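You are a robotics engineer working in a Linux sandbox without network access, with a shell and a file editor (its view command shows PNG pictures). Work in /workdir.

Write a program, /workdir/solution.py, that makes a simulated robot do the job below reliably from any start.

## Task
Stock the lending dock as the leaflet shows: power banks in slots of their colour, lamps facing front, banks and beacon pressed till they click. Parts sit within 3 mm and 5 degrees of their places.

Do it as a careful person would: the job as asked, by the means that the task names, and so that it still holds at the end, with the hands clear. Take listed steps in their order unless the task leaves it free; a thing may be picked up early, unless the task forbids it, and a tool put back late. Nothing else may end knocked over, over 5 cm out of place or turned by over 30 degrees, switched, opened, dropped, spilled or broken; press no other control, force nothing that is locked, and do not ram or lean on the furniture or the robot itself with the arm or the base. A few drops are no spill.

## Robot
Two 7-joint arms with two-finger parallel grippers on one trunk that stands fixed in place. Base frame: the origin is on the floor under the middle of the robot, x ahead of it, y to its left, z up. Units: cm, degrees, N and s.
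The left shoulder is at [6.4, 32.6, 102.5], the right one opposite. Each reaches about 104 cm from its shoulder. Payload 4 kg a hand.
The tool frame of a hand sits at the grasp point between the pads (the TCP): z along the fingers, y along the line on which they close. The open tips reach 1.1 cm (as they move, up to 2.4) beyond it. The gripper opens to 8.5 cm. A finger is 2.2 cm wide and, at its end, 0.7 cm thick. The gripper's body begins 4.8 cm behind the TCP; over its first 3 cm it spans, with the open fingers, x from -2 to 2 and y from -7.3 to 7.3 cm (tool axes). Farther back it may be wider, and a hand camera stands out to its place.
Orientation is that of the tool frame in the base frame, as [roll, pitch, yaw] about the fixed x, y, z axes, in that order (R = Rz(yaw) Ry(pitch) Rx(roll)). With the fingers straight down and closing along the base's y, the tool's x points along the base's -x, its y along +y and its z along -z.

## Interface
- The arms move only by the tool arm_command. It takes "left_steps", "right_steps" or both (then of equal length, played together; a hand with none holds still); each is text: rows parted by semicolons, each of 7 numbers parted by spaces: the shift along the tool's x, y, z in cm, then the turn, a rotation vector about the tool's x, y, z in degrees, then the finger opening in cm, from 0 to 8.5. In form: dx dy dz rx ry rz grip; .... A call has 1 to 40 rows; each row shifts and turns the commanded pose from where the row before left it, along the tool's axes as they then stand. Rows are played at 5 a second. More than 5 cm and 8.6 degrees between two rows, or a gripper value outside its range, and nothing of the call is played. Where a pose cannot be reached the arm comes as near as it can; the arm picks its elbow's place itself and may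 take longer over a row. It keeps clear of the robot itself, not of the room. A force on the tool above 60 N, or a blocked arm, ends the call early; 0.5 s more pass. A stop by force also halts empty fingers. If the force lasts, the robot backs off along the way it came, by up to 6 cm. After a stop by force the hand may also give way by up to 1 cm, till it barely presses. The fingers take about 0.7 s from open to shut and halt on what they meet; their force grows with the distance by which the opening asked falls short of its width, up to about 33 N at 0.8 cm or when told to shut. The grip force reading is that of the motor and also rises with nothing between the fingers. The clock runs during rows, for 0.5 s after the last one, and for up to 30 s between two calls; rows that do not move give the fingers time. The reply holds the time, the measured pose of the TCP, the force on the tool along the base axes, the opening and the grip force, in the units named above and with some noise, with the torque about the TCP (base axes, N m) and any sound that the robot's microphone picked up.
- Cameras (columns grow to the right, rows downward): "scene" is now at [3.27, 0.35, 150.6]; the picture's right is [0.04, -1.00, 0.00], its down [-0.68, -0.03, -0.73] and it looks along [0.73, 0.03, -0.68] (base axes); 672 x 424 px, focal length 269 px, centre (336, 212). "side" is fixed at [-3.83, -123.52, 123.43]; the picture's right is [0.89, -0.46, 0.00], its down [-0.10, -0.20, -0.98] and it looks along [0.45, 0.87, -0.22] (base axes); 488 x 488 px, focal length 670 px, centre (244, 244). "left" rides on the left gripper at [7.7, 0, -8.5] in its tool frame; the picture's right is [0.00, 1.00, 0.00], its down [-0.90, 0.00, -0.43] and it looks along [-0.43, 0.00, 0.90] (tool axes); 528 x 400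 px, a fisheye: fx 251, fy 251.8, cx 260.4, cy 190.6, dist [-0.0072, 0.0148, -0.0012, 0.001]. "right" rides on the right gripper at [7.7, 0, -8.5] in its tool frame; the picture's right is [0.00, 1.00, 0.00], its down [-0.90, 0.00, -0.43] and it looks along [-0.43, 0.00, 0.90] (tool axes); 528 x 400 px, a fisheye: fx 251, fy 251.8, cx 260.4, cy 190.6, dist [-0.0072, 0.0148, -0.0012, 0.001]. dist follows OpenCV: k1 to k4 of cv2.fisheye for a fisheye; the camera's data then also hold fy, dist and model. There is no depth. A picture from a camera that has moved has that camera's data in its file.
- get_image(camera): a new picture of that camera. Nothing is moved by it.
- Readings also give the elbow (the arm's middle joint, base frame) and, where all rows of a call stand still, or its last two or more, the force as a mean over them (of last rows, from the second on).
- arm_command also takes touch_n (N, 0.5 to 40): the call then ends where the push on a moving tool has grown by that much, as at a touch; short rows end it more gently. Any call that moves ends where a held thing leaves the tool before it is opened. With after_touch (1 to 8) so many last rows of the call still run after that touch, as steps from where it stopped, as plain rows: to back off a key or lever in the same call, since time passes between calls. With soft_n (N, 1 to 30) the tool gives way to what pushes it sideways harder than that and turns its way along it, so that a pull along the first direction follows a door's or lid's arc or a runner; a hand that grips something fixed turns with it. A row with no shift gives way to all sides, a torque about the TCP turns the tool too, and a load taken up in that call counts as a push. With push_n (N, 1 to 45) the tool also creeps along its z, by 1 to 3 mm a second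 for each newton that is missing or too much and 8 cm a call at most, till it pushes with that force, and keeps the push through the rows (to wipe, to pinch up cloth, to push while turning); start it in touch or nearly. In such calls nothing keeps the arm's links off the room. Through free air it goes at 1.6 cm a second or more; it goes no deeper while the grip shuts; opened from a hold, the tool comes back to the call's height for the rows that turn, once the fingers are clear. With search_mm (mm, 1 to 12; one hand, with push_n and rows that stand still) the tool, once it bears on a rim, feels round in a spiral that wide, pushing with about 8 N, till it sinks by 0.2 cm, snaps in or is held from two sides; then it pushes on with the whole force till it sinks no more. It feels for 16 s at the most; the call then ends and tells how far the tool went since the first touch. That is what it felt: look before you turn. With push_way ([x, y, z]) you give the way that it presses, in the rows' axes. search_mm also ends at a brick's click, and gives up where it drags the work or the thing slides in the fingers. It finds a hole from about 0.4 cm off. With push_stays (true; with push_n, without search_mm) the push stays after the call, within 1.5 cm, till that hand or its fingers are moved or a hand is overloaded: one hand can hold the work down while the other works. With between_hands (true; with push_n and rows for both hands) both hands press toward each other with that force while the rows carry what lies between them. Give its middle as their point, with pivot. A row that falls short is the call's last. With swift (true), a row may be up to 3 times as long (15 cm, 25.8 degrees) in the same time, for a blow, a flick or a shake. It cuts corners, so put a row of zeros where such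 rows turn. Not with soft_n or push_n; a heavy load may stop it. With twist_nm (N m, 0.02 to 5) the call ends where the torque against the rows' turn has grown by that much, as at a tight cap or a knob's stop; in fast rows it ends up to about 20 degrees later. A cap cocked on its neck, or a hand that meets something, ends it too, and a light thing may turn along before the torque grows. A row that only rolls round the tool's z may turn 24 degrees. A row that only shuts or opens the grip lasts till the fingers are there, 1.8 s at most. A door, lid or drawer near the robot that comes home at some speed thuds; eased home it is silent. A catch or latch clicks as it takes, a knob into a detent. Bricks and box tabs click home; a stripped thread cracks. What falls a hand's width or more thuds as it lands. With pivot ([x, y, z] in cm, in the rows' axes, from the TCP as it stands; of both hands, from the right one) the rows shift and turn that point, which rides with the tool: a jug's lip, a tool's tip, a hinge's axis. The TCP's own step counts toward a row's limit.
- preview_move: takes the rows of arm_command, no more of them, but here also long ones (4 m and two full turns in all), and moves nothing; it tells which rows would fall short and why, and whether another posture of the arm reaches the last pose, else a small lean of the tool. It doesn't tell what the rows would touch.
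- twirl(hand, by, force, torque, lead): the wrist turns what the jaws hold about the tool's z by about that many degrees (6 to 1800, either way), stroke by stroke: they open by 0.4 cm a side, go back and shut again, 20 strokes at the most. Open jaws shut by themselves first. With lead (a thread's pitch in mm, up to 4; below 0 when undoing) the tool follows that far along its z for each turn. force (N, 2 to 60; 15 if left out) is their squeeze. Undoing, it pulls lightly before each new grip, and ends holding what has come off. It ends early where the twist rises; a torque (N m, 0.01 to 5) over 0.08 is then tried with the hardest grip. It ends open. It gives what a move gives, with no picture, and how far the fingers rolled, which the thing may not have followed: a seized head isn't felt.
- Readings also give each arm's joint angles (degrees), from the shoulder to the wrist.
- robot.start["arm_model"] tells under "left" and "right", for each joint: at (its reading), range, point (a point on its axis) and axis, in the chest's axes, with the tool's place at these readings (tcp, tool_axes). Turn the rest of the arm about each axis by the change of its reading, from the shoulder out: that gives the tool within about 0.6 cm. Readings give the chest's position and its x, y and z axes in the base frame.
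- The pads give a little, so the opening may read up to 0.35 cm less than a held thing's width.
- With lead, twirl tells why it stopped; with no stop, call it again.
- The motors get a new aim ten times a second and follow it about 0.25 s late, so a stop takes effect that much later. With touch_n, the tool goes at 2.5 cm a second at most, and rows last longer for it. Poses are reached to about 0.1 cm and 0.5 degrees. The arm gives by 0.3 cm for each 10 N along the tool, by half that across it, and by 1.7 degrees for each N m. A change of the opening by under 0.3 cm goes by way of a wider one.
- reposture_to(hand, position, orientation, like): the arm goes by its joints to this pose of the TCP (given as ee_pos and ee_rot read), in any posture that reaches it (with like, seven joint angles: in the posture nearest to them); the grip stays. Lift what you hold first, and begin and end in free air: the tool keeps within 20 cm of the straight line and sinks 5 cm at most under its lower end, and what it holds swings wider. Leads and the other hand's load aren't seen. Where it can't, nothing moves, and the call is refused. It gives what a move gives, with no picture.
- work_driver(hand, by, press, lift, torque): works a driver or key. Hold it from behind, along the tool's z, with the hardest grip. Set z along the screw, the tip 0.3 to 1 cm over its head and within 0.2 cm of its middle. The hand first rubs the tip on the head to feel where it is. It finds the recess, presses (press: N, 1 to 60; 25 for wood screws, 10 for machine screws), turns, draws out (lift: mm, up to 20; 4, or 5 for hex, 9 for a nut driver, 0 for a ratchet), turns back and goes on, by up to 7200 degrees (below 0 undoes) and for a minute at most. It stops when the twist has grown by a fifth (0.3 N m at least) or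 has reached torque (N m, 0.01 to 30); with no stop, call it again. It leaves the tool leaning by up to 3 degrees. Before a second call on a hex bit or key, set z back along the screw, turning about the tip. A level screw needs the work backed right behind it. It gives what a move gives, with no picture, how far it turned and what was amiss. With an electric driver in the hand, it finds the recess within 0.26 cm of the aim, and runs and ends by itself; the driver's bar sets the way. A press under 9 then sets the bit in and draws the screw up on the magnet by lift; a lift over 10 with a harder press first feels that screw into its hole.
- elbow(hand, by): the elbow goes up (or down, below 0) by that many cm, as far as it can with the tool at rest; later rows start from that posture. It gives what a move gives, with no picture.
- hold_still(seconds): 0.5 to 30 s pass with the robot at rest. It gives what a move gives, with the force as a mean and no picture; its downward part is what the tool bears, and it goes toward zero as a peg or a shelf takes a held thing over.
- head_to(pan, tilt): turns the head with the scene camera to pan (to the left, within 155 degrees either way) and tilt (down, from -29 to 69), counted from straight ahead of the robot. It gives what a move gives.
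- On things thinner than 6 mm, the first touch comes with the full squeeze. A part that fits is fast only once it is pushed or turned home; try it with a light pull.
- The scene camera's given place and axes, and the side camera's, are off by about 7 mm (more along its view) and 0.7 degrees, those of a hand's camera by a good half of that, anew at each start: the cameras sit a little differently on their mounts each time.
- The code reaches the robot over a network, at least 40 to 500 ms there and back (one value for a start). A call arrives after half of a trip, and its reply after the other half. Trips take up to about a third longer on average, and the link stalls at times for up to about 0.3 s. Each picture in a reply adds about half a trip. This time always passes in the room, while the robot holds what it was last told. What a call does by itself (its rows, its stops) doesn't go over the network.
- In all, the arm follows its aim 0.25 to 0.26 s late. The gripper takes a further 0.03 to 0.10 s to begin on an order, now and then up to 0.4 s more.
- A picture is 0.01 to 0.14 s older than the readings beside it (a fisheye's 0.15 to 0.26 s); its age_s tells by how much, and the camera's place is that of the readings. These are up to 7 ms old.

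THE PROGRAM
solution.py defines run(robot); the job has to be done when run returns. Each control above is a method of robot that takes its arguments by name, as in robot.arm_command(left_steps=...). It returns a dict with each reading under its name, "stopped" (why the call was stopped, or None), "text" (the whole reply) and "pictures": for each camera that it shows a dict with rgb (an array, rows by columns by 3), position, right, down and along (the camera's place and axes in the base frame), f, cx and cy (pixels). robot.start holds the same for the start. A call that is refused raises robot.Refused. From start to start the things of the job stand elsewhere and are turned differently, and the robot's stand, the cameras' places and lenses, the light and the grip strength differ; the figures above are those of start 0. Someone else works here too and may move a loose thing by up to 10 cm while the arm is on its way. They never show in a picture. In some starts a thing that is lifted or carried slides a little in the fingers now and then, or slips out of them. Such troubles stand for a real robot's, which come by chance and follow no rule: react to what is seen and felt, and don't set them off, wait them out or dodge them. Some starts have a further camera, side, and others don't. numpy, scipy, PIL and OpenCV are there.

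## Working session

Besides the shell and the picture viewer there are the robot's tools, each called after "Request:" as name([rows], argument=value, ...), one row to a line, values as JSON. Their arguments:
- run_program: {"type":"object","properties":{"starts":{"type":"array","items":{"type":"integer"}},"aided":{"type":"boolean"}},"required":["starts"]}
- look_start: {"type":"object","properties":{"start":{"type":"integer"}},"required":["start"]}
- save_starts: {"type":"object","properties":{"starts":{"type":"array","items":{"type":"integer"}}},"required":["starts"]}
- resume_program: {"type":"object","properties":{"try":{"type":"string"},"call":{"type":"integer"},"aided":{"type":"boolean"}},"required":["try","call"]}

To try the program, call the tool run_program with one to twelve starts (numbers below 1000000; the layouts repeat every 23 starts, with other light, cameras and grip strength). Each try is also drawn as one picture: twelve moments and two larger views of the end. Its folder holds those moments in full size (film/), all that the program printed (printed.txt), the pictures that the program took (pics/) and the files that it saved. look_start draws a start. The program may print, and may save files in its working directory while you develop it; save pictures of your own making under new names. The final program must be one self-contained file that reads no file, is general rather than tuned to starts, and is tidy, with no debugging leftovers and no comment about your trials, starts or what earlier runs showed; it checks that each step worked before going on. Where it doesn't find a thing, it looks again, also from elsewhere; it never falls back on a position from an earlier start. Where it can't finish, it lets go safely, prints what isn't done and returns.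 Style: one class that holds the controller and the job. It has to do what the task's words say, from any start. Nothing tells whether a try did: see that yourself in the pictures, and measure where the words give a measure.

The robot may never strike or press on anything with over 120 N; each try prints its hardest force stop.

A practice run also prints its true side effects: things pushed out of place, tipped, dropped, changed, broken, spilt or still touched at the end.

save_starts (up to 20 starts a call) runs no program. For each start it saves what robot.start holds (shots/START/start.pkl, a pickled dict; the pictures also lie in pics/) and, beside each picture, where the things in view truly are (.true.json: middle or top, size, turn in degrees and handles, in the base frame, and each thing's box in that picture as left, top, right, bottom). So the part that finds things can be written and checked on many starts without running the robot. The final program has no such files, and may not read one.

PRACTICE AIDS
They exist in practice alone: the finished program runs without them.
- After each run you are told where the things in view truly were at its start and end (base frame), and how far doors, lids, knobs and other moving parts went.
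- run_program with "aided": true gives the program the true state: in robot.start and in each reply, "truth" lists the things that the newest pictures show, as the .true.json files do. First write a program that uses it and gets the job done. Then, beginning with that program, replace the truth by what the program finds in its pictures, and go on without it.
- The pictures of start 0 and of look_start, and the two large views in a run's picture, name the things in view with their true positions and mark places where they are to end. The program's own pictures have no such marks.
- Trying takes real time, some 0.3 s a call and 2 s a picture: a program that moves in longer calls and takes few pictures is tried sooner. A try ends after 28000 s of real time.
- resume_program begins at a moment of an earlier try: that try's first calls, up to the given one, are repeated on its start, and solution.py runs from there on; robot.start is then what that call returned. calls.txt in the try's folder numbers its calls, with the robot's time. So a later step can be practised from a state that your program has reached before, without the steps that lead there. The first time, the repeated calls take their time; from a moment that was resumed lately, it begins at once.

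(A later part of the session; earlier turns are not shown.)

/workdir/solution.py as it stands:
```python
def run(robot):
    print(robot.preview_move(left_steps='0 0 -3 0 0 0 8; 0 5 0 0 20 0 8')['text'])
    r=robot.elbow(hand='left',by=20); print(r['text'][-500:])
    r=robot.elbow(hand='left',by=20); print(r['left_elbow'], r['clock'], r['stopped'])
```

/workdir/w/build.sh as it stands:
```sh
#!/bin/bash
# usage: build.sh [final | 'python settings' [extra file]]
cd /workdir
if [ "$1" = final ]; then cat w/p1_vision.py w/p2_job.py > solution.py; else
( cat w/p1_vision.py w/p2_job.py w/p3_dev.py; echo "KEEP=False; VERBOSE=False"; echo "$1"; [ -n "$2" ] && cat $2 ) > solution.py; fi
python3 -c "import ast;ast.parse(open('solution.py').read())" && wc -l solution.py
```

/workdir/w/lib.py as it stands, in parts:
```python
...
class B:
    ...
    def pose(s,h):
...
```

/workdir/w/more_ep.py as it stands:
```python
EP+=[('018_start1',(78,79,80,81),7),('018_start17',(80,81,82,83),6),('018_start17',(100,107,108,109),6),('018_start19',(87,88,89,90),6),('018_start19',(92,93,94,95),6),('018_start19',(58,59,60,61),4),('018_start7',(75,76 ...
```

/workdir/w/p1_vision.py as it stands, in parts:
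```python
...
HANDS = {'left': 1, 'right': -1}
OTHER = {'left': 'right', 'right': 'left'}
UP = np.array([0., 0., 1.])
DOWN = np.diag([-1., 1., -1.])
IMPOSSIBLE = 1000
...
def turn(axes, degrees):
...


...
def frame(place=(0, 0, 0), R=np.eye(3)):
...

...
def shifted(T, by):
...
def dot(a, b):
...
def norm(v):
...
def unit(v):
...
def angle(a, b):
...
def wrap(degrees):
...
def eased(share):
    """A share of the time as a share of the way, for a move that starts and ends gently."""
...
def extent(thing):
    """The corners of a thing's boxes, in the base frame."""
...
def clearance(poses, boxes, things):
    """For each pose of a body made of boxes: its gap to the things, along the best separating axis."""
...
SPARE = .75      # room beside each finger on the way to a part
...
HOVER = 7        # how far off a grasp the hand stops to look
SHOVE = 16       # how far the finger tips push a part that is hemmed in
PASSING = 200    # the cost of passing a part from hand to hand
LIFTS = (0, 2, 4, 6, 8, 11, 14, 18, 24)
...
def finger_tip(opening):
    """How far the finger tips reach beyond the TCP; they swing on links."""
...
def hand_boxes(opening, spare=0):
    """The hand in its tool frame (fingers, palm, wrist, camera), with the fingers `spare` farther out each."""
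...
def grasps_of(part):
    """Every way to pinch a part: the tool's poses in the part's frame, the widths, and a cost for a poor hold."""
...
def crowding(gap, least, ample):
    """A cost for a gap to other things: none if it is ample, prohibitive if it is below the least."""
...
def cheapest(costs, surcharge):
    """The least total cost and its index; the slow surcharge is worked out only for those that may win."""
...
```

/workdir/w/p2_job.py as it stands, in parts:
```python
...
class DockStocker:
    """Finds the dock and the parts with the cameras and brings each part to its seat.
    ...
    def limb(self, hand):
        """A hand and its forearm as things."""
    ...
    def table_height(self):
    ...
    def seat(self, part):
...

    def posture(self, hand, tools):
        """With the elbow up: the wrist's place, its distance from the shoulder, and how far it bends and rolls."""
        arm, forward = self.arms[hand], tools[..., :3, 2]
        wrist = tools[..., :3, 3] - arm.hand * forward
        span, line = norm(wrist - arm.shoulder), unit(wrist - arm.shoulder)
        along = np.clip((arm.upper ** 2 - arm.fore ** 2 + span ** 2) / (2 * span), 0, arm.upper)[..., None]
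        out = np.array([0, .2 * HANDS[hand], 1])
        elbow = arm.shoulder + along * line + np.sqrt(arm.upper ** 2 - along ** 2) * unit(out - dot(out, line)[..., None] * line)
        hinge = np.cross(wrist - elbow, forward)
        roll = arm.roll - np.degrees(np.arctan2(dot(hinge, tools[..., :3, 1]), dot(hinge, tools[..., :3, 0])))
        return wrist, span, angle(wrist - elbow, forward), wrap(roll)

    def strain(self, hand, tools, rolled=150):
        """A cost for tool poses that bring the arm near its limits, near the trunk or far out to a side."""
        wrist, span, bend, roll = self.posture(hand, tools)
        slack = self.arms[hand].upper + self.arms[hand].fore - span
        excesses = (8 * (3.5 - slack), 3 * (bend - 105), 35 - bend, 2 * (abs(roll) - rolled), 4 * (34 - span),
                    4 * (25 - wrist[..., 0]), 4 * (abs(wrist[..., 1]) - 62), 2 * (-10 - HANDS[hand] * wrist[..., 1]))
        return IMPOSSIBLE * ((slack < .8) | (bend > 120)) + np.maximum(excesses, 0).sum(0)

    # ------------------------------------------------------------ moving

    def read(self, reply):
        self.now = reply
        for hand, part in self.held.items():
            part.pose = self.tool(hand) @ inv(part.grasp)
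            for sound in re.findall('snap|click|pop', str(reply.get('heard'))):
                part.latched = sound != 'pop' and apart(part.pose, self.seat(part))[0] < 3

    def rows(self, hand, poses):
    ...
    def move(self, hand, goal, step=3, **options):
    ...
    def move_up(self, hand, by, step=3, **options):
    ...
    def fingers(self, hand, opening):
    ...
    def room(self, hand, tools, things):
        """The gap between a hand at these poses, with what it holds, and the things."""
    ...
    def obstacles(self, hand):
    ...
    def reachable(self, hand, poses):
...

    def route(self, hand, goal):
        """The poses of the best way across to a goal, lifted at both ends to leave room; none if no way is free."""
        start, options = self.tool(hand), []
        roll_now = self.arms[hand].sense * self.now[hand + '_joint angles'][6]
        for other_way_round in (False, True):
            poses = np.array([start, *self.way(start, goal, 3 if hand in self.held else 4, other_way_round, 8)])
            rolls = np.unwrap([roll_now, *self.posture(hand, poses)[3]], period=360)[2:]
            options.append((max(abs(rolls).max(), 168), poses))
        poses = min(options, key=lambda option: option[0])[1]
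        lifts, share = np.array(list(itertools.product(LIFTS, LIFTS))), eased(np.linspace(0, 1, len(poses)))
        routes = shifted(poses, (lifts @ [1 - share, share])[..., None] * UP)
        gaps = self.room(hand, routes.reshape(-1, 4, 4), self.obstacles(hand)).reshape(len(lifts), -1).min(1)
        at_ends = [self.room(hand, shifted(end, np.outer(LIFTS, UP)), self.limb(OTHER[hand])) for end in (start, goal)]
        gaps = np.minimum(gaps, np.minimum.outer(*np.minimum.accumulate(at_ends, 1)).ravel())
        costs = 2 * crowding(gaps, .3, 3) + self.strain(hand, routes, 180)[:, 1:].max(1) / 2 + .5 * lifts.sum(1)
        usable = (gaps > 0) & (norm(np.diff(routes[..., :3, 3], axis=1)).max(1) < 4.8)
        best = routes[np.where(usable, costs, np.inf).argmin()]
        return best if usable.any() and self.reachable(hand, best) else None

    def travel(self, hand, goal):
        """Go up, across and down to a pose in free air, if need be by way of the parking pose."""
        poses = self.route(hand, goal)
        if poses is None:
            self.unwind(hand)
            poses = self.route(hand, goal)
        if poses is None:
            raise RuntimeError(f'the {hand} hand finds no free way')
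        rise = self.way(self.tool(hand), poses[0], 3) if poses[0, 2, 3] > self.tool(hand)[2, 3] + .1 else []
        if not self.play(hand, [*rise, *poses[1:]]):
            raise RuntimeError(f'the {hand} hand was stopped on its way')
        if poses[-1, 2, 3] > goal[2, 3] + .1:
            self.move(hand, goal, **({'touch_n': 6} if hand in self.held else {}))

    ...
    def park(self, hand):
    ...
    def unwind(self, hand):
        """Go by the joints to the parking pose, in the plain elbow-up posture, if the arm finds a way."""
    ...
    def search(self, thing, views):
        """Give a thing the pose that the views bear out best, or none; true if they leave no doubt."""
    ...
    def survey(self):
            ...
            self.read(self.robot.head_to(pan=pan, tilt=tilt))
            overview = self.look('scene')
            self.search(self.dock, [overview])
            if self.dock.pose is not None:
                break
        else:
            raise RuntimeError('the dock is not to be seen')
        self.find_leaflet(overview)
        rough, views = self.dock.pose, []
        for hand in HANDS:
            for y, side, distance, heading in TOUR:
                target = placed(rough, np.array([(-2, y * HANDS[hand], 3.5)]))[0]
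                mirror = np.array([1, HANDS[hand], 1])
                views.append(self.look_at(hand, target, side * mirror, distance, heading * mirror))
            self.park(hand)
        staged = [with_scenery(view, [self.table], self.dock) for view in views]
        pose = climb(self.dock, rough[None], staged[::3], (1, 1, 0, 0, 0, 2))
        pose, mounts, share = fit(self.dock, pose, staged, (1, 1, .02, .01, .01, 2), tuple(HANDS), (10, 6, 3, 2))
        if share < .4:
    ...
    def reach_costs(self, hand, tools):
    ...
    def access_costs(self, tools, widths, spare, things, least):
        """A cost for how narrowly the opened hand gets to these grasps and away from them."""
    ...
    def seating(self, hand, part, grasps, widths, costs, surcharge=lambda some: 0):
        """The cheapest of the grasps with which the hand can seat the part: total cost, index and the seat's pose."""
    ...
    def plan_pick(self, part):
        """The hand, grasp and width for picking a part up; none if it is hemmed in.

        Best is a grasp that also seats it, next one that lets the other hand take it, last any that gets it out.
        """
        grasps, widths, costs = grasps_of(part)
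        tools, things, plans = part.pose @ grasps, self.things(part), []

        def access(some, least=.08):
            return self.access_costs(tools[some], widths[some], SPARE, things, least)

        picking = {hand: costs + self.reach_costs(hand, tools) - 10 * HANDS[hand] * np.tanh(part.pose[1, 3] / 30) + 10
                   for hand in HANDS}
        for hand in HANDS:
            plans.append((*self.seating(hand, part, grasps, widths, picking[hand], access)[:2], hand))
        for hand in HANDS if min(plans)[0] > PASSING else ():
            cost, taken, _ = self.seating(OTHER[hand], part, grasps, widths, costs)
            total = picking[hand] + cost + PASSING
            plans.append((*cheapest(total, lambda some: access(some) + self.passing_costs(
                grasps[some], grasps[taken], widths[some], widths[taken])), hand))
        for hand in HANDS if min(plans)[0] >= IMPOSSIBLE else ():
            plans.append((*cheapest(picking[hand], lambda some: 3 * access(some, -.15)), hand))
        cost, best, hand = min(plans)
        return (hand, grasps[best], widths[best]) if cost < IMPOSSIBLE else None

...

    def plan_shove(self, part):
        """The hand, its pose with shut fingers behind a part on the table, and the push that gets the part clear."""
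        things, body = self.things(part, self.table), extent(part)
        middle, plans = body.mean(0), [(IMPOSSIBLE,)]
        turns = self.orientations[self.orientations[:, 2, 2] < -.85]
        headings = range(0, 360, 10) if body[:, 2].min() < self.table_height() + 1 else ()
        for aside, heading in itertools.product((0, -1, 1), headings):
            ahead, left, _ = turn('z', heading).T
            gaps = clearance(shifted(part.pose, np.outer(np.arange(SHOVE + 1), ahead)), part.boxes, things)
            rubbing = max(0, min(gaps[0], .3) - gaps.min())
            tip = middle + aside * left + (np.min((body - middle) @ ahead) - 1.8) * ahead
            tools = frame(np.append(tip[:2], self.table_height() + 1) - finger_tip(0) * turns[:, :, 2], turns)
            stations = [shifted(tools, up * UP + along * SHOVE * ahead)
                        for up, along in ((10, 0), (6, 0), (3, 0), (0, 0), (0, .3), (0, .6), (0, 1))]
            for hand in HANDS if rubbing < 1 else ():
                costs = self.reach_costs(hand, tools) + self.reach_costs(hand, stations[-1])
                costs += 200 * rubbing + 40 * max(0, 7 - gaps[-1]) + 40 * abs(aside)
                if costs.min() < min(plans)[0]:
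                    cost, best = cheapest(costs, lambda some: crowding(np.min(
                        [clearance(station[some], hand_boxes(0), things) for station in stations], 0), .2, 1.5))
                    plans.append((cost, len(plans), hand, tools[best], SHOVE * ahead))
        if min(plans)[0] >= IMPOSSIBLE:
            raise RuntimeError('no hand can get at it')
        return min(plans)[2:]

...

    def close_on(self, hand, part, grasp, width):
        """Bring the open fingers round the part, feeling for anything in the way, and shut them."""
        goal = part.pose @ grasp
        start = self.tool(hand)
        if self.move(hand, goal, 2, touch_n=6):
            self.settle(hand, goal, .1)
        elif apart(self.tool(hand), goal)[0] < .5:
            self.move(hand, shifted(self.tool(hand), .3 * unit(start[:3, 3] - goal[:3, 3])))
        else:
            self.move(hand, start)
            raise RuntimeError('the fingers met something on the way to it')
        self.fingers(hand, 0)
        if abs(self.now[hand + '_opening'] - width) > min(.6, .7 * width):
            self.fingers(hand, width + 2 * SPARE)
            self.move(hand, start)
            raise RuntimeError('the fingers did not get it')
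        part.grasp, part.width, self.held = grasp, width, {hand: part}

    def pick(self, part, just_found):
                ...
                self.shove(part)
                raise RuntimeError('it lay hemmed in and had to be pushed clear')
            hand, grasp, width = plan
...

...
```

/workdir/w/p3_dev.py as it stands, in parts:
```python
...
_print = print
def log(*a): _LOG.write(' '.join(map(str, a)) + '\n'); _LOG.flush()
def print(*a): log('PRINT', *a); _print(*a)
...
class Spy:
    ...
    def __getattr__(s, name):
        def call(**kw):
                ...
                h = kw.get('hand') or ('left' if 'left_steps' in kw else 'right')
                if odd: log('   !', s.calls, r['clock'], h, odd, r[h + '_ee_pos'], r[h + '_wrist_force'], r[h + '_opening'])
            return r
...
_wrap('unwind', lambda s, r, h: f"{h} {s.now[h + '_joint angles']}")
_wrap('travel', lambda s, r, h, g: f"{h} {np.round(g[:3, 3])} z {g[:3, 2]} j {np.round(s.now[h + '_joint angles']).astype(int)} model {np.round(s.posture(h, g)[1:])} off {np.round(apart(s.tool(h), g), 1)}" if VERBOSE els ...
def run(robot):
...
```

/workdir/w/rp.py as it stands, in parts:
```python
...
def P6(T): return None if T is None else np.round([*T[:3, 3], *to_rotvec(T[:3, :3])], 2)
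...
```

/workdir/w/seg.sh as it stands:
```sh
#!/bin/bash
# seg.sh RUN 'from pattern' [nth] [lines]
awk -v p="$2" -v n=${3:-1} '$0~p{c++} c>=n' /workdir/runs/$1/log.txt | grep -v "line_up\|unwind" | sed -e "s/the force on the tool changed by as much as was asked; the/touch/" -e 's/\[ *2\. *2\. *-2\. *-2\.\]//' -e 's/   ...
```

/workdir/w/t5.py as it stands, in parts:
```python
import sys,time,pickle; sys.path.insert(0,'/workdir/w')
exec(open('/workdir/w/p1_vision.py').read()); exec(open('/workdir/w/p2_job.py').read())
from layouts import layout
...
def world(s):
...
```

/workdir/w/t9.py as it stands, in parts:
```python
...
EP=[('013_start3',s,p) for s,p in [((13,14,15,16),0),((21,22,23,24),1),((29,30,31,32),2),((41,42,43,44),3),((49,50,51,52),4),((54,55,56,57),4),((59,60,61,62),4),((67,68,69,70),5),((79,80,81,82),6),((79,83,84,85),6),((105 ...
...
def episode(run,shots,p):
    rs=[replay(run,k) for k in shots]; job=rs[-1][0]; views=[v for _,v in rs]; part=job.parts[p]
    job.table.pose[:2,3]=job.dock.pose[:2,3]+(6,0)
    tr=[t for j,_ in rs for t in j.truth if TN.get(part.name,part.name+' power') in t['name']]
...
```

View /workdir/w/a.png

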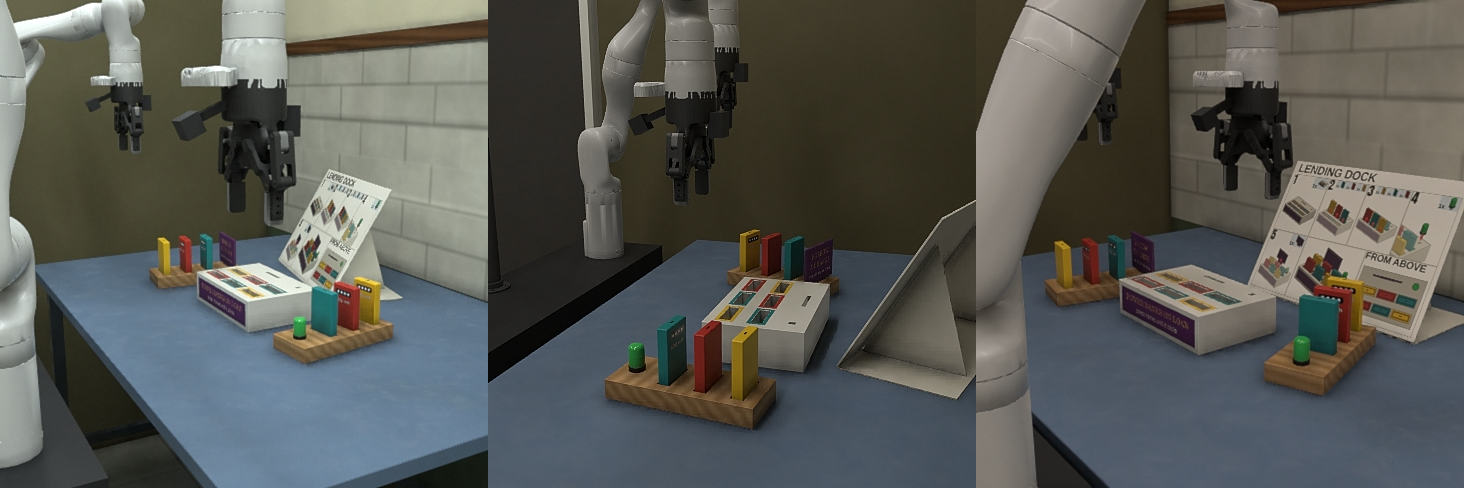

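```bash
cd /workdir; python3 - <<'E'
def rep(a,b):
    global s
    assert s.count(a)==1,(s.count(a),a); s=s.replace(a,b)
p='w/p2_job.py'; s=open(p).read()
old=s[s.index("    def posture(self, hand, tools):"):s.index("    # ------------------------------------------------------------ moving")]
rep(old,'''    def posture(self, hand, tools):
        """The arm at these tool poses.

        Gives the wrist's place and its span from the shoulder, its bend and roll with the elbow up, and how far out
        to its side of the table the arm gets if the elbow swings out.
        """
        arm, side, forward = self.arms[hand], HANDS[hand], tools[..., :3, 2]
        wrist = tools[..., :3, 3] - arm.hand * forward
        span, line = norm(wrist - arm.shoulder), unit(wrist - arm.shoulder)
        along = np.clip((arm.upper ** 2 - arm.fore ** 2 + span ** 2) / (2 * span), 0, arm.upper)[..., None]
        hub, radius = arm.shoulder + along * line, np.sqrt(arm.upper ** 2 - along ** 2)
        raised, swung = (hub + radius * unit(way - dot(way, line)[..., None] * line)
                         for way in np.array([(0, .2 * side, 1), (0, side, 0)]))
        hinge = np.cross(wrist - raised, forward)
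        roll = arm.roll - np.degrees(np.arctan2(dot(hinge, tools[..., :3, 1]), dot(hinge, tools[..., :3, 0])))
        out = np.maximum(side * swung[..., 1], side * wrist[..., 1]) - side * self.table.pose[1, 3]
        return Record(wrist=wrist, span=span, bend=angle(wrist - raised, forward), roll=wrap(roll), out=out)

    def strain(self, hand, tools, rolled=150):
        """A cost for tool poses that bring the arm near its limits, the trunk or a wall beside the table."""
        arm = self.posture(hand, tools)
        slack = self.arms[hand].upper + self.arms[hand].fore - arm.span
        excesses = (8 * (3.5 - slack), 4 * (34 - arm.span), 3 * (arm.bend - 105), 35 - arm.bend,
                    2 * (abs(arm.roll) - rolled), 4 * (25 - arm.wrist[..., 0]), 4 * (arm.out - SIDE_ROOM + 3),
                    2 * (-10 - HANDS[hand] * arm.wrist[..., 1]))
        beyond = (slack < .8) | (arm.span < 28) | (arm.bend > 120) | (arm.out > SIDE_ROOM)
        return IMPOSSIBLE * beyond + np.maximum(excesses, 0).sum(0)

''')
rep("*self.posture(hand, poses)[3]]","*self.posture(hand, poses).roll]")
rep('''        rough, views = self.dock.pose, []
''','''        rough, views = self.dock.pose, []
        self.table.pose[:2, 3] = rough[:2, 3]
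''')
old=s[s.index("    def plan_shove("):s.index("    def close_on(")]
rep(old,'''    def pushes(self, part):
        """The free pushes for a part that lies on the table, each with a cost for how hard it is to pick up then."""
        grasps, widths, costs = grasps_of(part)
        tools, things = part.pose @ grasps, self.things(part, self.table)
        above_table = self.access_costs(tools, widths, SPARE, [self.table], .08) < IMPOSSIBLE
        some = np.flatnonzero(above_table & (tools[:, 2, 2] < -.7))
        some = some[::len(some) // 60 + 1]
        for heading, length in itertools.product(range(0, 360, 10), (5, 10, 16)):
            push = length * turn('z', heading)[:, 0]
            gaps = clearance(shifted(part.pose, np.linspace(0, push, 12)), part.boxes, things)
            rubbing = max(0, min(gaps[0], .3) - gaps.min())
            if rubbing < 1:
                ends = shifted(tools[some], push)
                picking = costs[some] + np.minimum(*(self.reach_costs(hand, ends) for hand in HANDS))
                picking += self.access_costs(ends, widths[some], SPARE + .5, things, .5)
                yield picking.min(initial=IMPOSSIBLE) + 200 * rubbing + 20 * max(0, 7 - gaps[-1]), push

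    def plan_shove(self, part):
        """The hand, its pose with the shut finger tips on the table behind a part, and the push."""
        things, body, plans = self.things(part, self.table), extent(part), [(IMPOSSIBLE,)]
        middle, turns = body.mean(0), self.orientations[self.orientations[:, 2, 2] < -.8]
        pushes = sorted(self.pushes(part), key=lambda push: push[0]) if body[:, 2].min() < self.table_height() + 1 else []
        for aside, (outlook, push), hand in itertools.product((0, -1, 1), pushes, HANDS):
            ahead = unit(push)
            tip = middle + aside * np.cross(UP, ahead) + (np.min((body - middle) @ ahead) - 1.8) * ahead
            tools = frame(np.append(tip[:2], self.table_height()) - finger_tip(0) * turns[:, :, 2], turns)
            stations = [shifted(tools, by) for by in (*np.linspace(10 * UP, 0, 4), *np.linspace(0, push + ahead, 4)[1:])]
            costs = outlook + 40 * abs(aside) + self.reach_costs(hand, tools) + self.reach_costs(hand, stations[-1])
            if costs.min() < min(plans)[0]:
                cost, best = cheapest(costs, lambda some: crowding(np.min(
                    [clearance(station[some], hand_boxes(0), things) for station in stations], 0), .2, 1.5))
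                plans.append((cost, len(plans), hand, tools[best], push + ahead))
        if min(plans)[0] >= IMPOSSIBLE:
            raise RuntimeError('no hand can get at it')
        return min(plans)[2:]

    # ------------------------------------------------------------ handling a part

    def shove(self, part):
        """Push a part that no hand can grasp to a better spot, with the finger tips just over the table."""
        hand, tool, push = self.plan_shove(part)
        self.park(OTHER[hand])
        self.fingers(hand, .2)
        self.travel(hand, shifted(tool, 10 * UP))
        if self.move(hand, shifted(tool, 2 * UP), 2, touch_n=4):
            self.move_up(hand, -2.5, .3, touch_n=3)
            self.move_up(hand, .2)
            self.move(hand, shifted(self.tool(hand), push), 2, touch_n=8)
            self.move(hand, shifted(self.tool(hand), -unit(push)))
        self.move_up(hand, 10)

''')
rep("'it lay hemmed in and had to be pushed clear'","'it had to be pushed to where it can be grasped'")
rep("none if it is hemmed in.","none if no hand can get hold of it.")
open(p,'w').write(s)
p='w/p1_vision.py'; s=open(p).read()
rep('''SHOVE = 16       # how far the finger tips push a part that is hemmed in
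''','''SIDE_ROOM = 76   # how far to a side of the table's middle an elbow or a wrist may get
''')
open(p,'w').write(s)
p='w/p3_dev.py'; s=open(p).read()
rep(" model {np.round(s.posture(h, g)[1:])}","")
rep("                if odd: log(","                if 'left_elbow' in r and s.job and s.job.dock.pose is not None and r['left_elbow'][1] - s.job.table.pose[1, 3] > 66: log('DROPP elbow out', r['left_elbow'], s.job.table.pose[1, 3])\n                if odd: log(")
open(p,'w').write(s)
p='w/t9.py'; s=open(p).read()
rep("job.table.pose[:2,3]=job.dock.pose[:2,3]+(6,0)","job.table.pose[:2,3]=job.dock.pose[:2,3]")
open(p,'w').write(s)
E
grep -n "pic\|PRINT\|DROPPING" runs/022_start7/log.txt | awk '/ pic /{printf "[%s%s]",$3,substr($6,1,1); next}{print}' | grep -A2 "DROPPING sign" | cut -c1-150
cat >> w/more_ep.py <<'E'
EP+=[('022_start14',(50,51,52,53),2),('022_start14',(59,60,61,62),3),('022_start1',(13,17,18,19),0)]
E
w/seg.sh 022_start14 'DROPPING red' 1 18 230 | grep -v search; cat w/t5.py | head -30
```

```text
[84l]208:DROPPING sign 0.74 [67.26  8.91 90.76  0.1   0.1   4.07]
210:PRINT sign: it is not in the fingers
[85s][86l][87l][88l]218:1271.5 plan_pick(9.7s) NO GRASP
DROPPING red 0.94 [66.05 -6.36 96.5 0. 0.4 -1.4 ]
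 ! 139 350.3 right ['heard: thud'] [66.1, -6.38, 100.56] [-0.9, -0.8, 0.4] 6.87
PRINT red: it is not in the fingers
 401.9 plan_pick(6.6s) red right at [ 0. -0.4 -3.54] z [0. 1. 0.09] cam [ 0. 0.09 -1. ] w 1.7
[29r] 422.6 confirm(0.0s) red True 0.96 [ 6. 1. -0. 0.] err [-0.06 0.01 -0.06] yaw -150.4 tilt 89.9/90
 430.8 plan_passing(0.5s) at [0.05 0. 4.03] z [ 0.26 0. -0.97] cam [-0.97 0. -0.26] w 6.0 meet [ 57.46 8. 104.01 -53.95 -14.56 -7.35]
[30l][31r] 448.4 measure_hold(0.3s) 2 views slid 0.13 share 0.93 G [ 0.06 -0.3 -3.5 ] [18. 4. -4. -3.] err [-0.07 -0.01 0.01] yaw -0.0 tilt 55.9/56
 PREVIEW left hand would fall short: row 11, 12, 13 (row 11: joint 7 at its end (1 is at the shoulder); short by 1.7 cm and 5.0 degrees; another posture of the arm reaches the last pose)
 465.0 route(0.2s) DROPP NO ROUTE left from [ 56.78 11.15 106.24 1.01 134.98 -72.19] to [ 65.7 -5.05 92.61 0.02 165. -0. ]
 REFUSED reposture_to it found no way there; nothing moved
 PREVIEW left hand would fall short: row 11, 12, 13 (row 11: joint 7 at its end (1 is at the shoulder); short by 1.7 cm and 5.0 degrees; another posture of the arm reaches the last pose)
 465.0 route(0.2s) DROPP NO ROUTE left from [ 56.78 11.15 106.24 1.01 134.98 -72.19] to [ 65.7 -5.05 92.61 0.02 165. -0. ]
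PRINT red: the left hand finds no free way
 ! 193 477.0 left ['stopped in row 8 (left hand): touch c'] [39.53, -33.12, 81.68] [0.5, -0.3, 0.6] 6.0
import sys,time,pickle; sys.path.insert(0,'/workdir/w')
exec(open('/workdir/w/p1_vision.py').read()); exec(open('/workdir/w/p2_job.py').read())
from layouts import layout
np.set_printoptions(suppress=True,linewidth=200,precision=2)
def world(s):
    job=DockStocker(Record(start=pickle.load(open(f'/workdir/shots/{s}/start.pkl','rb'))))
    d,items,th=layout(s); job.dock.pose=frame((*d,77.5)); TN={'sign':'dock sign','beacon':'ready beacon'}
    pose=lambda t:frame(t['centre'],turn('z',t['yaw']+90))
    for n,p in enumerate(job.parts):
        c=[t for t in items if TN.get(p.name,p.name+' power') in t['name']]
        p.pose=pose((min if n in (0,1,3) else max)(c,key=lambda t:t['centre'][1]))
    job.racks[0].pose=job.parts[7].pose@frame((-8.7,0,-4.7)); job.racks[1].pose=job.parts[6].pose@frame((8.8,0,-2.9))
    for t in th:
        if 'leaflet' in t['name']: job.leaflet.pose=pose(t)@frame((-9.7,0,78-t['centre'][2])) if abs(t['yaw']+90)<45 else None
    st=job.now; j=DockStocker(Record(start=st,get_image=lambda camera:st)); v=j.look('scene'); j.search(j.dock,[v]); j.find_leaflet(v)
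    job.leaflet.pose=job.dock.pose@inv(j.dock.pose)@j.leaflet.pose
    return job
if __name__=='__main__':
  for s in eval(sys.argv[1]):
    job=world(s); o=[]; t0=time.time()
    for p in job.parts:
        try:
            h,G,w=job.plan_pick(p); c=job.seating(h,p,G[None],np.array([w]),np.zeros(1))
            o.append(f"{h[0]}{w:g}:{angle(G[:3,2],-UP):.0f},{G[2,3]:.1f},{c[0]:.0f}")
        except RuntimeError as e: o.append('FAIL')
        p.pose=job.seat(p)
    print(s,*o,job.leaflet.pose is not None,round(time.time()-t0))
```

```bash
cd /workdir; python3 - <<'E'
def rep(a,b):
    global s
    assert s.count(a)==1,(s.count(a),a); s=s.replace(a,b)
p='w/p2_job.py'; s=open(p).read()
old=s[s.index("    def route(self, hand, goal):"):s.index("    def travel(self, hand, goal):")]
rep(old,'''    def lifted(self, hand, poses):
        """A way across, raised at each of its ends by as much as leaves room; none if it can't be got free."""
        lifts, share = np.array(list(itertools.product(LIFTS, LIFTS))), eased(np.linspace(0, 1, len(poses)))
        routes = shifted(poses, (lifts @ [1 - share, share])[..., None] * UP)
        gaps = self.room(hand, routes.reshape(-1, 4, 4), self.obstacles(hand)).reshape(len(lifts), -1).min(1)
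        at_ends = [self.room(hand, shifted(end, np.outer(LIFTS, UP)), self.limb(OTHER[hand])) for end in poses[[0, -1]]]
        gaps = np.minimum(gaps, np.minimum.outer(*np.minimum.accumulate(at_ends, 1)).ravel())
        costs = 2 * crowding(gaps, .3, 3) + self.strain(hand, routes, 180)[:, 1:].max(1) / 2 + .5 * lifts.sum(1)
        usable = (gaps > 0) & (norm(np.diff(routes[..., :3, 3], axis=1)).max(1) < 4.8)
        return routes[np.where(usable, costs, np.inf).argmin()] if usable.any() else None

    def route(self, hand, goal):
        """The poses of a free way across to a goal that the arm can follow, rolling either way round; or none."""
        start, step = self.tool(hand), 3 if hand in self.held else 4
        ways = [np.array([start, *self.way(start, goal, step, other_way_round, 8)]) for other_way_round in (False, True)]

        def winding(poses):
            now = self.arms[hand].sense * self.now[hand + '_joint angles'][6]
            return max(168, *abs(np.unwrap([now, *self.posture(hand, poses).roll], period=360)[2:]))

        for poses in sorted(ways, key=winding):
            poses = self.lifted(hand, poses) if winding(poses) < 300 else None
            if poses is not None and self.reachable(hand, poses):
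                return poses
        return None

''')
open(p,'w').write(s)
p='w/t5.py'; s=open(p).read()
rep("job.dock.pose=frame((*d,77.5));","job.dock.pose=frame((*d,77.5)); job.table.pose[:2,3]=d;")
rep("except RuntimeError as e","except TypeError as e")
open(p,'w').write(s)
E
cat >> w/more_ep.py <<'E'
EP+=[('022_start7',(85,86,87,88),7)]
E
(timeout 570 python3 w/t5.py "range(23)" > w/o1.txt 2>&1 &) ; timeout 570 python3 w/t9.py "[27,28,30,31,32,33]" 2>&1 | cut -c1-230; sleep 60; cat w/o1.txt | cut -c1-200
```

```text
27 teal head 4.4 plan 7s 3s err [ 0.07  0.02 -0.06] tilt 90/90 SHOVE left from [68.66 24.2  76.3 ] z [ 0.24  0.29 -0.93] push [-17.   0.   0.] part at [61.57 24.92 74.74] 7s
28 beacon head 6.8 plan 14s 3s err [ 0.1  -0.07 -0.13] tilt 93/92 SHOVE right from [ 53.02 -16.83  76.48] z [-0.02  0.03 -1.  ] push [17.  0.  0.] part at [ 57.5  -17.77  75.17] 27s
30 yellow head 5.0 plan 1s 2s err [ 0.01 -0.06  0.01] tilt 113/113 left w6.0 at [-1.76  0.    4.35] z [ 0.4  -0.25 -0.88]
31 yellow head 3.0 plan 2s 2s err [ 0.03 -0.05  0.11] tilt 91/90 NO WAY
32 teal head 9.1 plan 2s 3s err [ 0.03 -0.03 -0.02] tilt 90/90 right w6.0 at [-0.2   0.    6.51] z [ 0.98 -0.18  0.09]
33 sign head 1.1 plan 6s 3s err [ 0.03  0.04 -0.11] tilt 90/90 SHOVE left from [75.72  0.42 76.34] z [ 0.33  0.02 -0.94] push [-1.91 10.83  0.  ] part at [76.03  9.74 74.19] 7s
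0 r6:5,4.0,3 r6:10,4.0,20 l6:10,4.0,18 r6:15,4.0,10 l6:0,4.0,10 l6:0,4.0,10 r2.5:10,1.8,6 l0.6:10,1.1,27 True 3
1 r6:10,4.0,9 r6:0,4.0,10 l6:0,4.0,10 r6:0,4.0,0 l6:0,4.0,10 l6:0,4.0,10 r2.5:0,1.8,0 l0.6:30,3.9,15 True 5
2 r6:15,4.0,8 r6:20,4.5,25 l6:5,4.0,13 r6:5,4.0,3 l6:0,4.0,10 l6:0,4.0,10 r2.5:20,1.7,10 l0.6:50,3.8,50 True 4
3 r6:0,4.0,0 r6:0,4.0,10 l6:0,4.0,10 r6:0,4.0,0 l6:0,4.0,10 l6:0,4.0,10 r2.5:0,1.8,0 l0.6:15,3.9,8 True 3
4 r6:0,4.0,0 r6:0,4.0,10 l6:5,4.0,16 r6:0,4.0,0 l6:0,4.0,10 l6:0,4.0,10 r2.5:0,1.8,0 l0.6:0,3.9,0 True 3
5 r6:10,4.0,9 r6:0,4.0,10 l6:0,4.0,10 r6:0,4.0,0 l6:0,4.0,10 l6:0,4.0,10 r2.5:0,1.8,0 l0.6:30,3.9,15 True 4
6 r6:20,4.0,14 r6:5,4.0,16 l6:15,4.0,22 r6:0,4.0,0 l6:20,4.5,20 l6:10,4.0,15 r2.5:10,1.8,6 l0.6:0,3.9,inf True 5
7 r6:0,4.0,0 r6:0,4.0,10 l6:0,4.0,10 r6:0,4.0,0 l6:0,4.0,10 l6:0,4.0,10 r2.5:0,1.8,0 l0.6:15,3.9,8 True 3
8 r6:0,4.0,0 r6:0,4.0,10 l6:0,4.0,10 r6:0,4.0,0 l6:0,4.0,10 l6:0,4.0,10 r2.5:0,1.8,0 l0.6:0,3.9,0 True 6
9 r6:10,4.0,5 r6:0,4.0,10 l6:0,4.0,10 r6:0,4.0,0 l6:0,4.0,10 l6:0,4.0,10 r2.5:0,1.8,0 r0.6:30,3.9,15 True 4
10 r6:0,4.0,0 r6:0,4.0,10 l6:0,4.0,10 r6:0,4.0,0 l6:0,4.0,10 l6:0,4.0,10 r2.5:0,1.8,0 l0.6:0,3.9,0 True 4
11 r6:5,4.0,6 r6:0,4.0,10 l6:0,4.0,10 r6:0,4.0,0 l6:0,4.0,10 l6:0,4.0,10 r2.5:0,1.8,0 l0.6:15,3.9,8 True 3
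12 r6:0,4.0,0 r6:0,4.0,10 l6:0,4.0,10 r6:0,4.0,0 l6:0,4.0,10 l6:0,4.0,10 r2.5:0,1.8,0 l0.6:15,3.9,8 True 3
13 r6:0,4.0,0 r6:0,4.0,10 l6:0,4.0,10 r6:0,4.0,0 l6:0,4.0,10 l6:0,4.0,10 r2.5:0,2.3,0 l0.6:0,3.9,0 True 3
14 r6:0,4.0,0 r6:5,4.0,13 l6:5,4.0,13 r6:15,4.0,8 l6:0,4.0,14 l6:0,4.0,10 r2.5:5,1.8,3 r0.6:30,3.9,24 True 3
15 r6:10,4.0,9 r6:0,4.0,10 l6:0,4.0,10 r6:0,4.0,0 l6:0,4.0,10 l6:0,4.0,10 r2.5:0,1.8,0 l0.6:30,3.9,15 True 4
16 r6:5,4.0,4 r6:0,4.0,10 l6:0,4.0,10 r6:0,4.0,0 l6:0,4.0,10 l6:0,4.0,10 r2.5:0,1.8,0 l0.6:20,3.9,13 True 3
17 r6:0,4.0,0 r6:10,4.0,16 l6:10,4.0,19 r6:15,4.0,10 l6:0,4.0,10 l6:0,4.0,10 r2.5:5,1.8,7 l0.6:0,3.9,0 True 3
18 r6:15,4.0,12 l6:20,4.5,20 l6:0,4.0,16 r6:10,4.0,5 l6:0,4.0,10 l6:0,4.0,10 l2.5:25,2.2,13 l0.6:50,3.8,50 True 3
19 r6:0,4.0,0 r6:5,4.0,13 l6:5,4.0,14 r6:0,4.0,0 l6:0,4.0,10 l6:0,4.0,10 r2.5:5,1.8,3 l0.6:15,1.4,27 True 3
20 r6:5,4.0,6 r6:0,4.0,10 l6:0,4.0,10 r6:0,4.5,0 l6:0,4.0,10 l6:0,4.0,10 r2.5:0,1.8,0 l0.6:15,3.9,8 True 4
21 r6:0,4.0,6 r6:5,4.0,16 l6:15,4.0,22 r6:10,4.0,6 l6:20,4.5,20 l6:10,4.0,15 r2.5:10,1.8,6 l0.6:60,4.6,64 True 6
22 r6:0,4.0,0 r6:0,4.0,10 l6:0,4.0,10 r6:0,4.0,0 l6:0,4.0,10 l6:0,4.0,10 r2.5:0,1.8,0 l0.6:0,3.9,0 True 3
```

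```bash
cd /workdir; cat > w/t6.py <<'E'
import sys; sys.argv=sys.argv[:1]; __name__='x'
exec(open('/workdir/w/t5.py').read())
for s in (6,21,2,18,14):
  for SIDE_ROOM in (76,77.5,90):
    job=world(s)
    for p in job.parts[:7]: p.pose=job.seat(p)
    p=job.parts[7]; h,G,w=job.plan_pick(p); T=p.pose@G
    print(s,SIDE_ROOM,h,'tilt',round(angle(G[:3,2],-UP)),G[:3,3],'out',[round(float(job.posture(h,shifted(T,z*UP)).out),1) for z in (0,5,11)],job.seating(h,p,G[None],np.array([w]),np.zeros(1))[0].round())
SIDE_ROOM=76
exec(open('/workdir/w/t9.py').read())
job,views,part,t=episode(*EP[31]); job.search(part,views); print(P6(part.pose),part.pose[:3,2],P6(job.leaflet.pose),P6(job.racks[0].pose),P6(job.racks[1].pose))
print([(round(c),p[:2].round()) for c,p in sorted(job.pushes(part),key=lambda a:a[0])[:6]])
E
python3 w/t6.py
```

```text
Traceback (most recent call last):
  File "/workdir/w/t6.py", line 8, in <module>
    print(s,SIDE_ROOM,h,'tilt',round(angle(G[:3,2],-UP)),G[:3,3],'out',[round(float(job.posture(h,shifted(T,z*UP)).out),1) for z in (0,5,11)],job.seating(h,p,G[None],np.array([w]),np.zeros(1))[0].round())
                                                                                                                                              ^^^^^^^^^^^^^^^^^^^^^^^^^^^^^^^^^^^^^^^^^^^^^^^^^^^^^^^^^^^
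AttributeError: 'float' object has no attribute 'round'
```

```bash
cd /workdir; sed -i 's/np.zeros(1))\[0\].round())/np.zeros(1))[0]\/\/1)/' w/t6.py; python3 w/t6.py
```

```text
6 76 left tilt 0 [0.   4.8  3.92] out [58.1, 57.2, 55.6] nan
6 77.5 left tilt 60 [0.   1.57 4.41] out [76.6, 76.6, 76.3] 64.0
6 90 left tilt 65 [0.   2.78 3.68] out [77.8, 77.9, 77.8] 56.0
21 76 left tilt 60 [0.   1.83 4.56] out [74.8, 74.8, 74.4] 64.0
21 77.5 left tilt 60 [0.   1.83 4.56] out [74.8, 74.8, 74.4] 64.0
21 90 left tilt 65 [0.   2.78 3.68] out [75.9, 76.1, 75.9] 57.0
2 76 left tilt 50 [0.   0.32 3.77] out [57.2, 56.9, 56.1] 49.0
2 77.5 left tilt 50 [0.   0.32 3.77] out [57.2, 56.9, 56.1] 49.0
2 90 left tilt 50 [0.   0.32 3.77] out [57.2, 56.9, 56.1] 49.0
18 76 left tilt 50 [0.   0.32 3.77] out [50.7, 50.3, 49.3] 50.0
18 77.5 left tilt 50 [0.   0.32 3.77] out [50.7, 50.3, 49.3] 50.0
18 90 left tilt 50 [0.   0.32 3.77] out [50.7, 50.3, 49.3] 50.0
14 76 right tilt 30 [ 0.   -5.01  3.86] out [21.4, 20.7, 19.4] 23.0
14 77.5 right tilt 30 [ 0.   -5.01  3.86] out [21.4, 20.7, 19.4] 23.0
14 90 right tilt 30 [ 0.   -5.01  3.86] out [21.4, 20.7, 19.4] 23.0
[ 83.73 -23.75  74.91 -67.95  70.11  65.38] [ 0.06  1.   -0.01] [87.98 -9.07 78.01 -0.    0.   -6.16] [ 65.83  22.9   75.61   0.     0.   -32.72] [ 71.7  -32.68  75.61   0.     0.   -30.92]
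[(190, array([-6.,  8.])), (267, array([-8.,  6.])), (1067, array([-3., 16.])), (1078, array([-3.,  9.])), (1079, array([-4.,  3.])), (1080, array([-3.,  4.]))]
```

```bash
cd /workdir; cat > w/x_wall.py <<'E'

def run(robot):
    job = DockStocker(robot); h = 'left'
    job.unwind(h); job.park(h); job.grip[h] = 0
    job.travel(h, frame((36, 53, 88), turn('z', 90) @ DOWN))
    for k in range(40):
        r = robot.elbow(hand=h, by=-3 if job.now['left_elbow'][1] < 62 else -1); job.read(r)
        hit = [l for l in r['text'].split('\n') if 'leant' in l or 'blocked' in l or 'press' in l]
        if hit or k % 6 == 0: _print(k, r['left_elbow'], hit)
        if hit: break
    job.read(robot.elbow(hand=h, by=40)); job.unwind(h)
    job.move(h, frame((45, 62, 100), turn('x', 60) @ turn('z', 90) @ DOWN)); job.move(h, shifted(job.tool(h), (0, 20, 0)), 1, touch_n=4)
    _print(job.tool(h)[:3, 3] + finger_tip(0) * job.tool(h)[:3, 2], job.now['stopped'])
E
w/build.sh "KEEP=False" w/x_wall.py
```

```text
1376 solution.py
```

Request:
run_program(starts=[6], aided=true)

```text
start 6: the program ran to its end; ended at 58 s after 48 calls; force stops 0; side effects: none; picture: runs/024_start6/film.png
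truly, at the start (base frame, cm): dock sign middle [67.9, 21.1, 80.3], turned -64.0 degrees; red power bank middle [63.6, -34.1, 80.2], turned -68.0 degrees; teal power bank middle [62.6, 18.5, 80.2], turned -64.0 degrees; yellow power bank middle [52.4, 13.5, 80.2], turned 116.0 degrees; yellow power bank middle [68.8, -32.0, 80.2], turned -68.0 degrees; red power bank middle [57.5, 16.0, 80.2], turned -64.0 degrees; teal power bank middle [58.3, -36.2, 80.2], turned 112.0 degrees; ready beacon middle [52.8, -38.4, 78.5], turned -68.0 degrees; returns rack middle [60.0, 17.2, 75.6], turned -64.0 degrees; returns rack middle [60.9, -35.2, 75.6], turned -68.0 degrees; lending dock middle [70.5, -10.0, 77.5], turned -90.0 degrees
truly, at the end (base frame, cm): dock sign middle [67.9, 21.1, 80.3], turned -64.0 degrees; red power bank middle [63.6, -34.1, 80.2], turned -68.0 degrees; teal power bank middle [62.6, 18.5, 80.2], turned -64.0 degrees; yellow power bank middle [52.4, 13.5, 80.2], turned 116.0 degrees; yellow power bank middle [68.8, -32.0, 80.2], turned -68.0 degrees; red power bank middle [57.5, 16.0, 80.2], turned -64.0 degrees; teal power bank middle [58.3, -36.2, 80.2], turned 112.0 degrees; ready beacon middle [52.8, -38.4, 78.5], turned -68.0 degrees; returns rack middle [60.9, -35.2, 75.6], turned -68.0 degrees; lending dock middle [70.5, -10.0, 77.5], turned -90.0 degrees
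0 [12.35, 52.65, 139.17] []
6 [9.5, 67.24, 127.16] []
12 [9.5, 67.24, 127.16] []
18 [9.5, 67.24, 127.16] []
24 [9.5, 67.24, 127.16] []
30 [9.5, 67.24, 127.16] []
36 [9.5, 67.24, 127.16] []
[44.92 74.53 98.71] stopped in row 17 (left hand): the force on the tool changed by as much as was asked; the commanded pose now lies on the row's line, as far along as the tool got
```

```bash
cd /workdir; python3 - <<'E'
def rep(a,b):
    global s
    assert s.count(a)==1,(s.count(a),a); s=s.replace(a,b)
p='w/p2_job.py'; s=open(p).read()
rep('''        usable = (gaps > 0) & (norm(np.diff(routes[..., :3, 3], axis=1)).max(1) < 4.8)
''','''        out, steps = self.posture(hand, routes).out, norm(np.diff(routes[..., :3, 3], axis=1))
        usable = (gaps > 0) & (steps.max(1) < 4.8) & (out.max(1) < max(SIDE_ROOM, out[0, 0]) + .3)
''')
open(p,'w').write(s)
p='w/p1_vision.py'; s=open(p).read()
rep("SIDE_ROOM = 76 ","SIDE_ROOM = 77 ")
open(p,'w').write(s)
E
awk 'length>120{print FILENAME":"FNR": "$0}' w/p1_vision.py w/p2_job.py
```

```text
w/p1_vision.py:143:         ('green', 118, 42, .15, .35), ('purple', 296, 44, .1, .25), ('wood', 29, 11, .15, .3), ('table', 217, 15, .08, .18)]
w/p1_vision.py:194:         holds = [(0, .6, [(0, y, z) for y in (-4.8, -2.4, 0, 2.4, 4.8)], cost) for z, cost in ((3.5, 0), (1, 15), (-1.5, 15))]
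w/p1_vision.py:466:             dot(pixels(view, placed(inv(view.pose @ mounts.get(view.camera, np.eye(4))) @ moved, points)) - found, normals)
w/p2_job.py:198:         ways = [np.array([start, *self.way(start, goal, step, other_way_round, 8)]) for other_way_round in (False, True)]
w/p2_job.py:264:         costs += .1 * angle(turns[:, :, 0], self.tool(hand)[:3, 0]) if heading is None else .4 * angle(turns[:, :, 0], heading)
w/p2_job.py:341:             side = min(racks, key=lambda rack: apart(rack, thing.pose)[0])[:3, 1] if axis[2] > .95 else np.cross(UP, axis)
w/p2_job.py:531:         places = [(self.dock.pose[0, 3] + x, y, self.table_height() + z) for x in (-18, -8) for y in (-8, 8) for z in (22, 30)]
w/p2_job.py:565:         pushes = sorted(self.pushes(part), key=lambda push: push[0]) if body[:, 2].min() < self.table_height() + 1 else []
w/p2_job.py:570:             stations = [shifted(tools, by) for by in (*np.linspace(10 * UP, 0, 4), *np.linspace(0, push + ahead, 4)[1:])]
```

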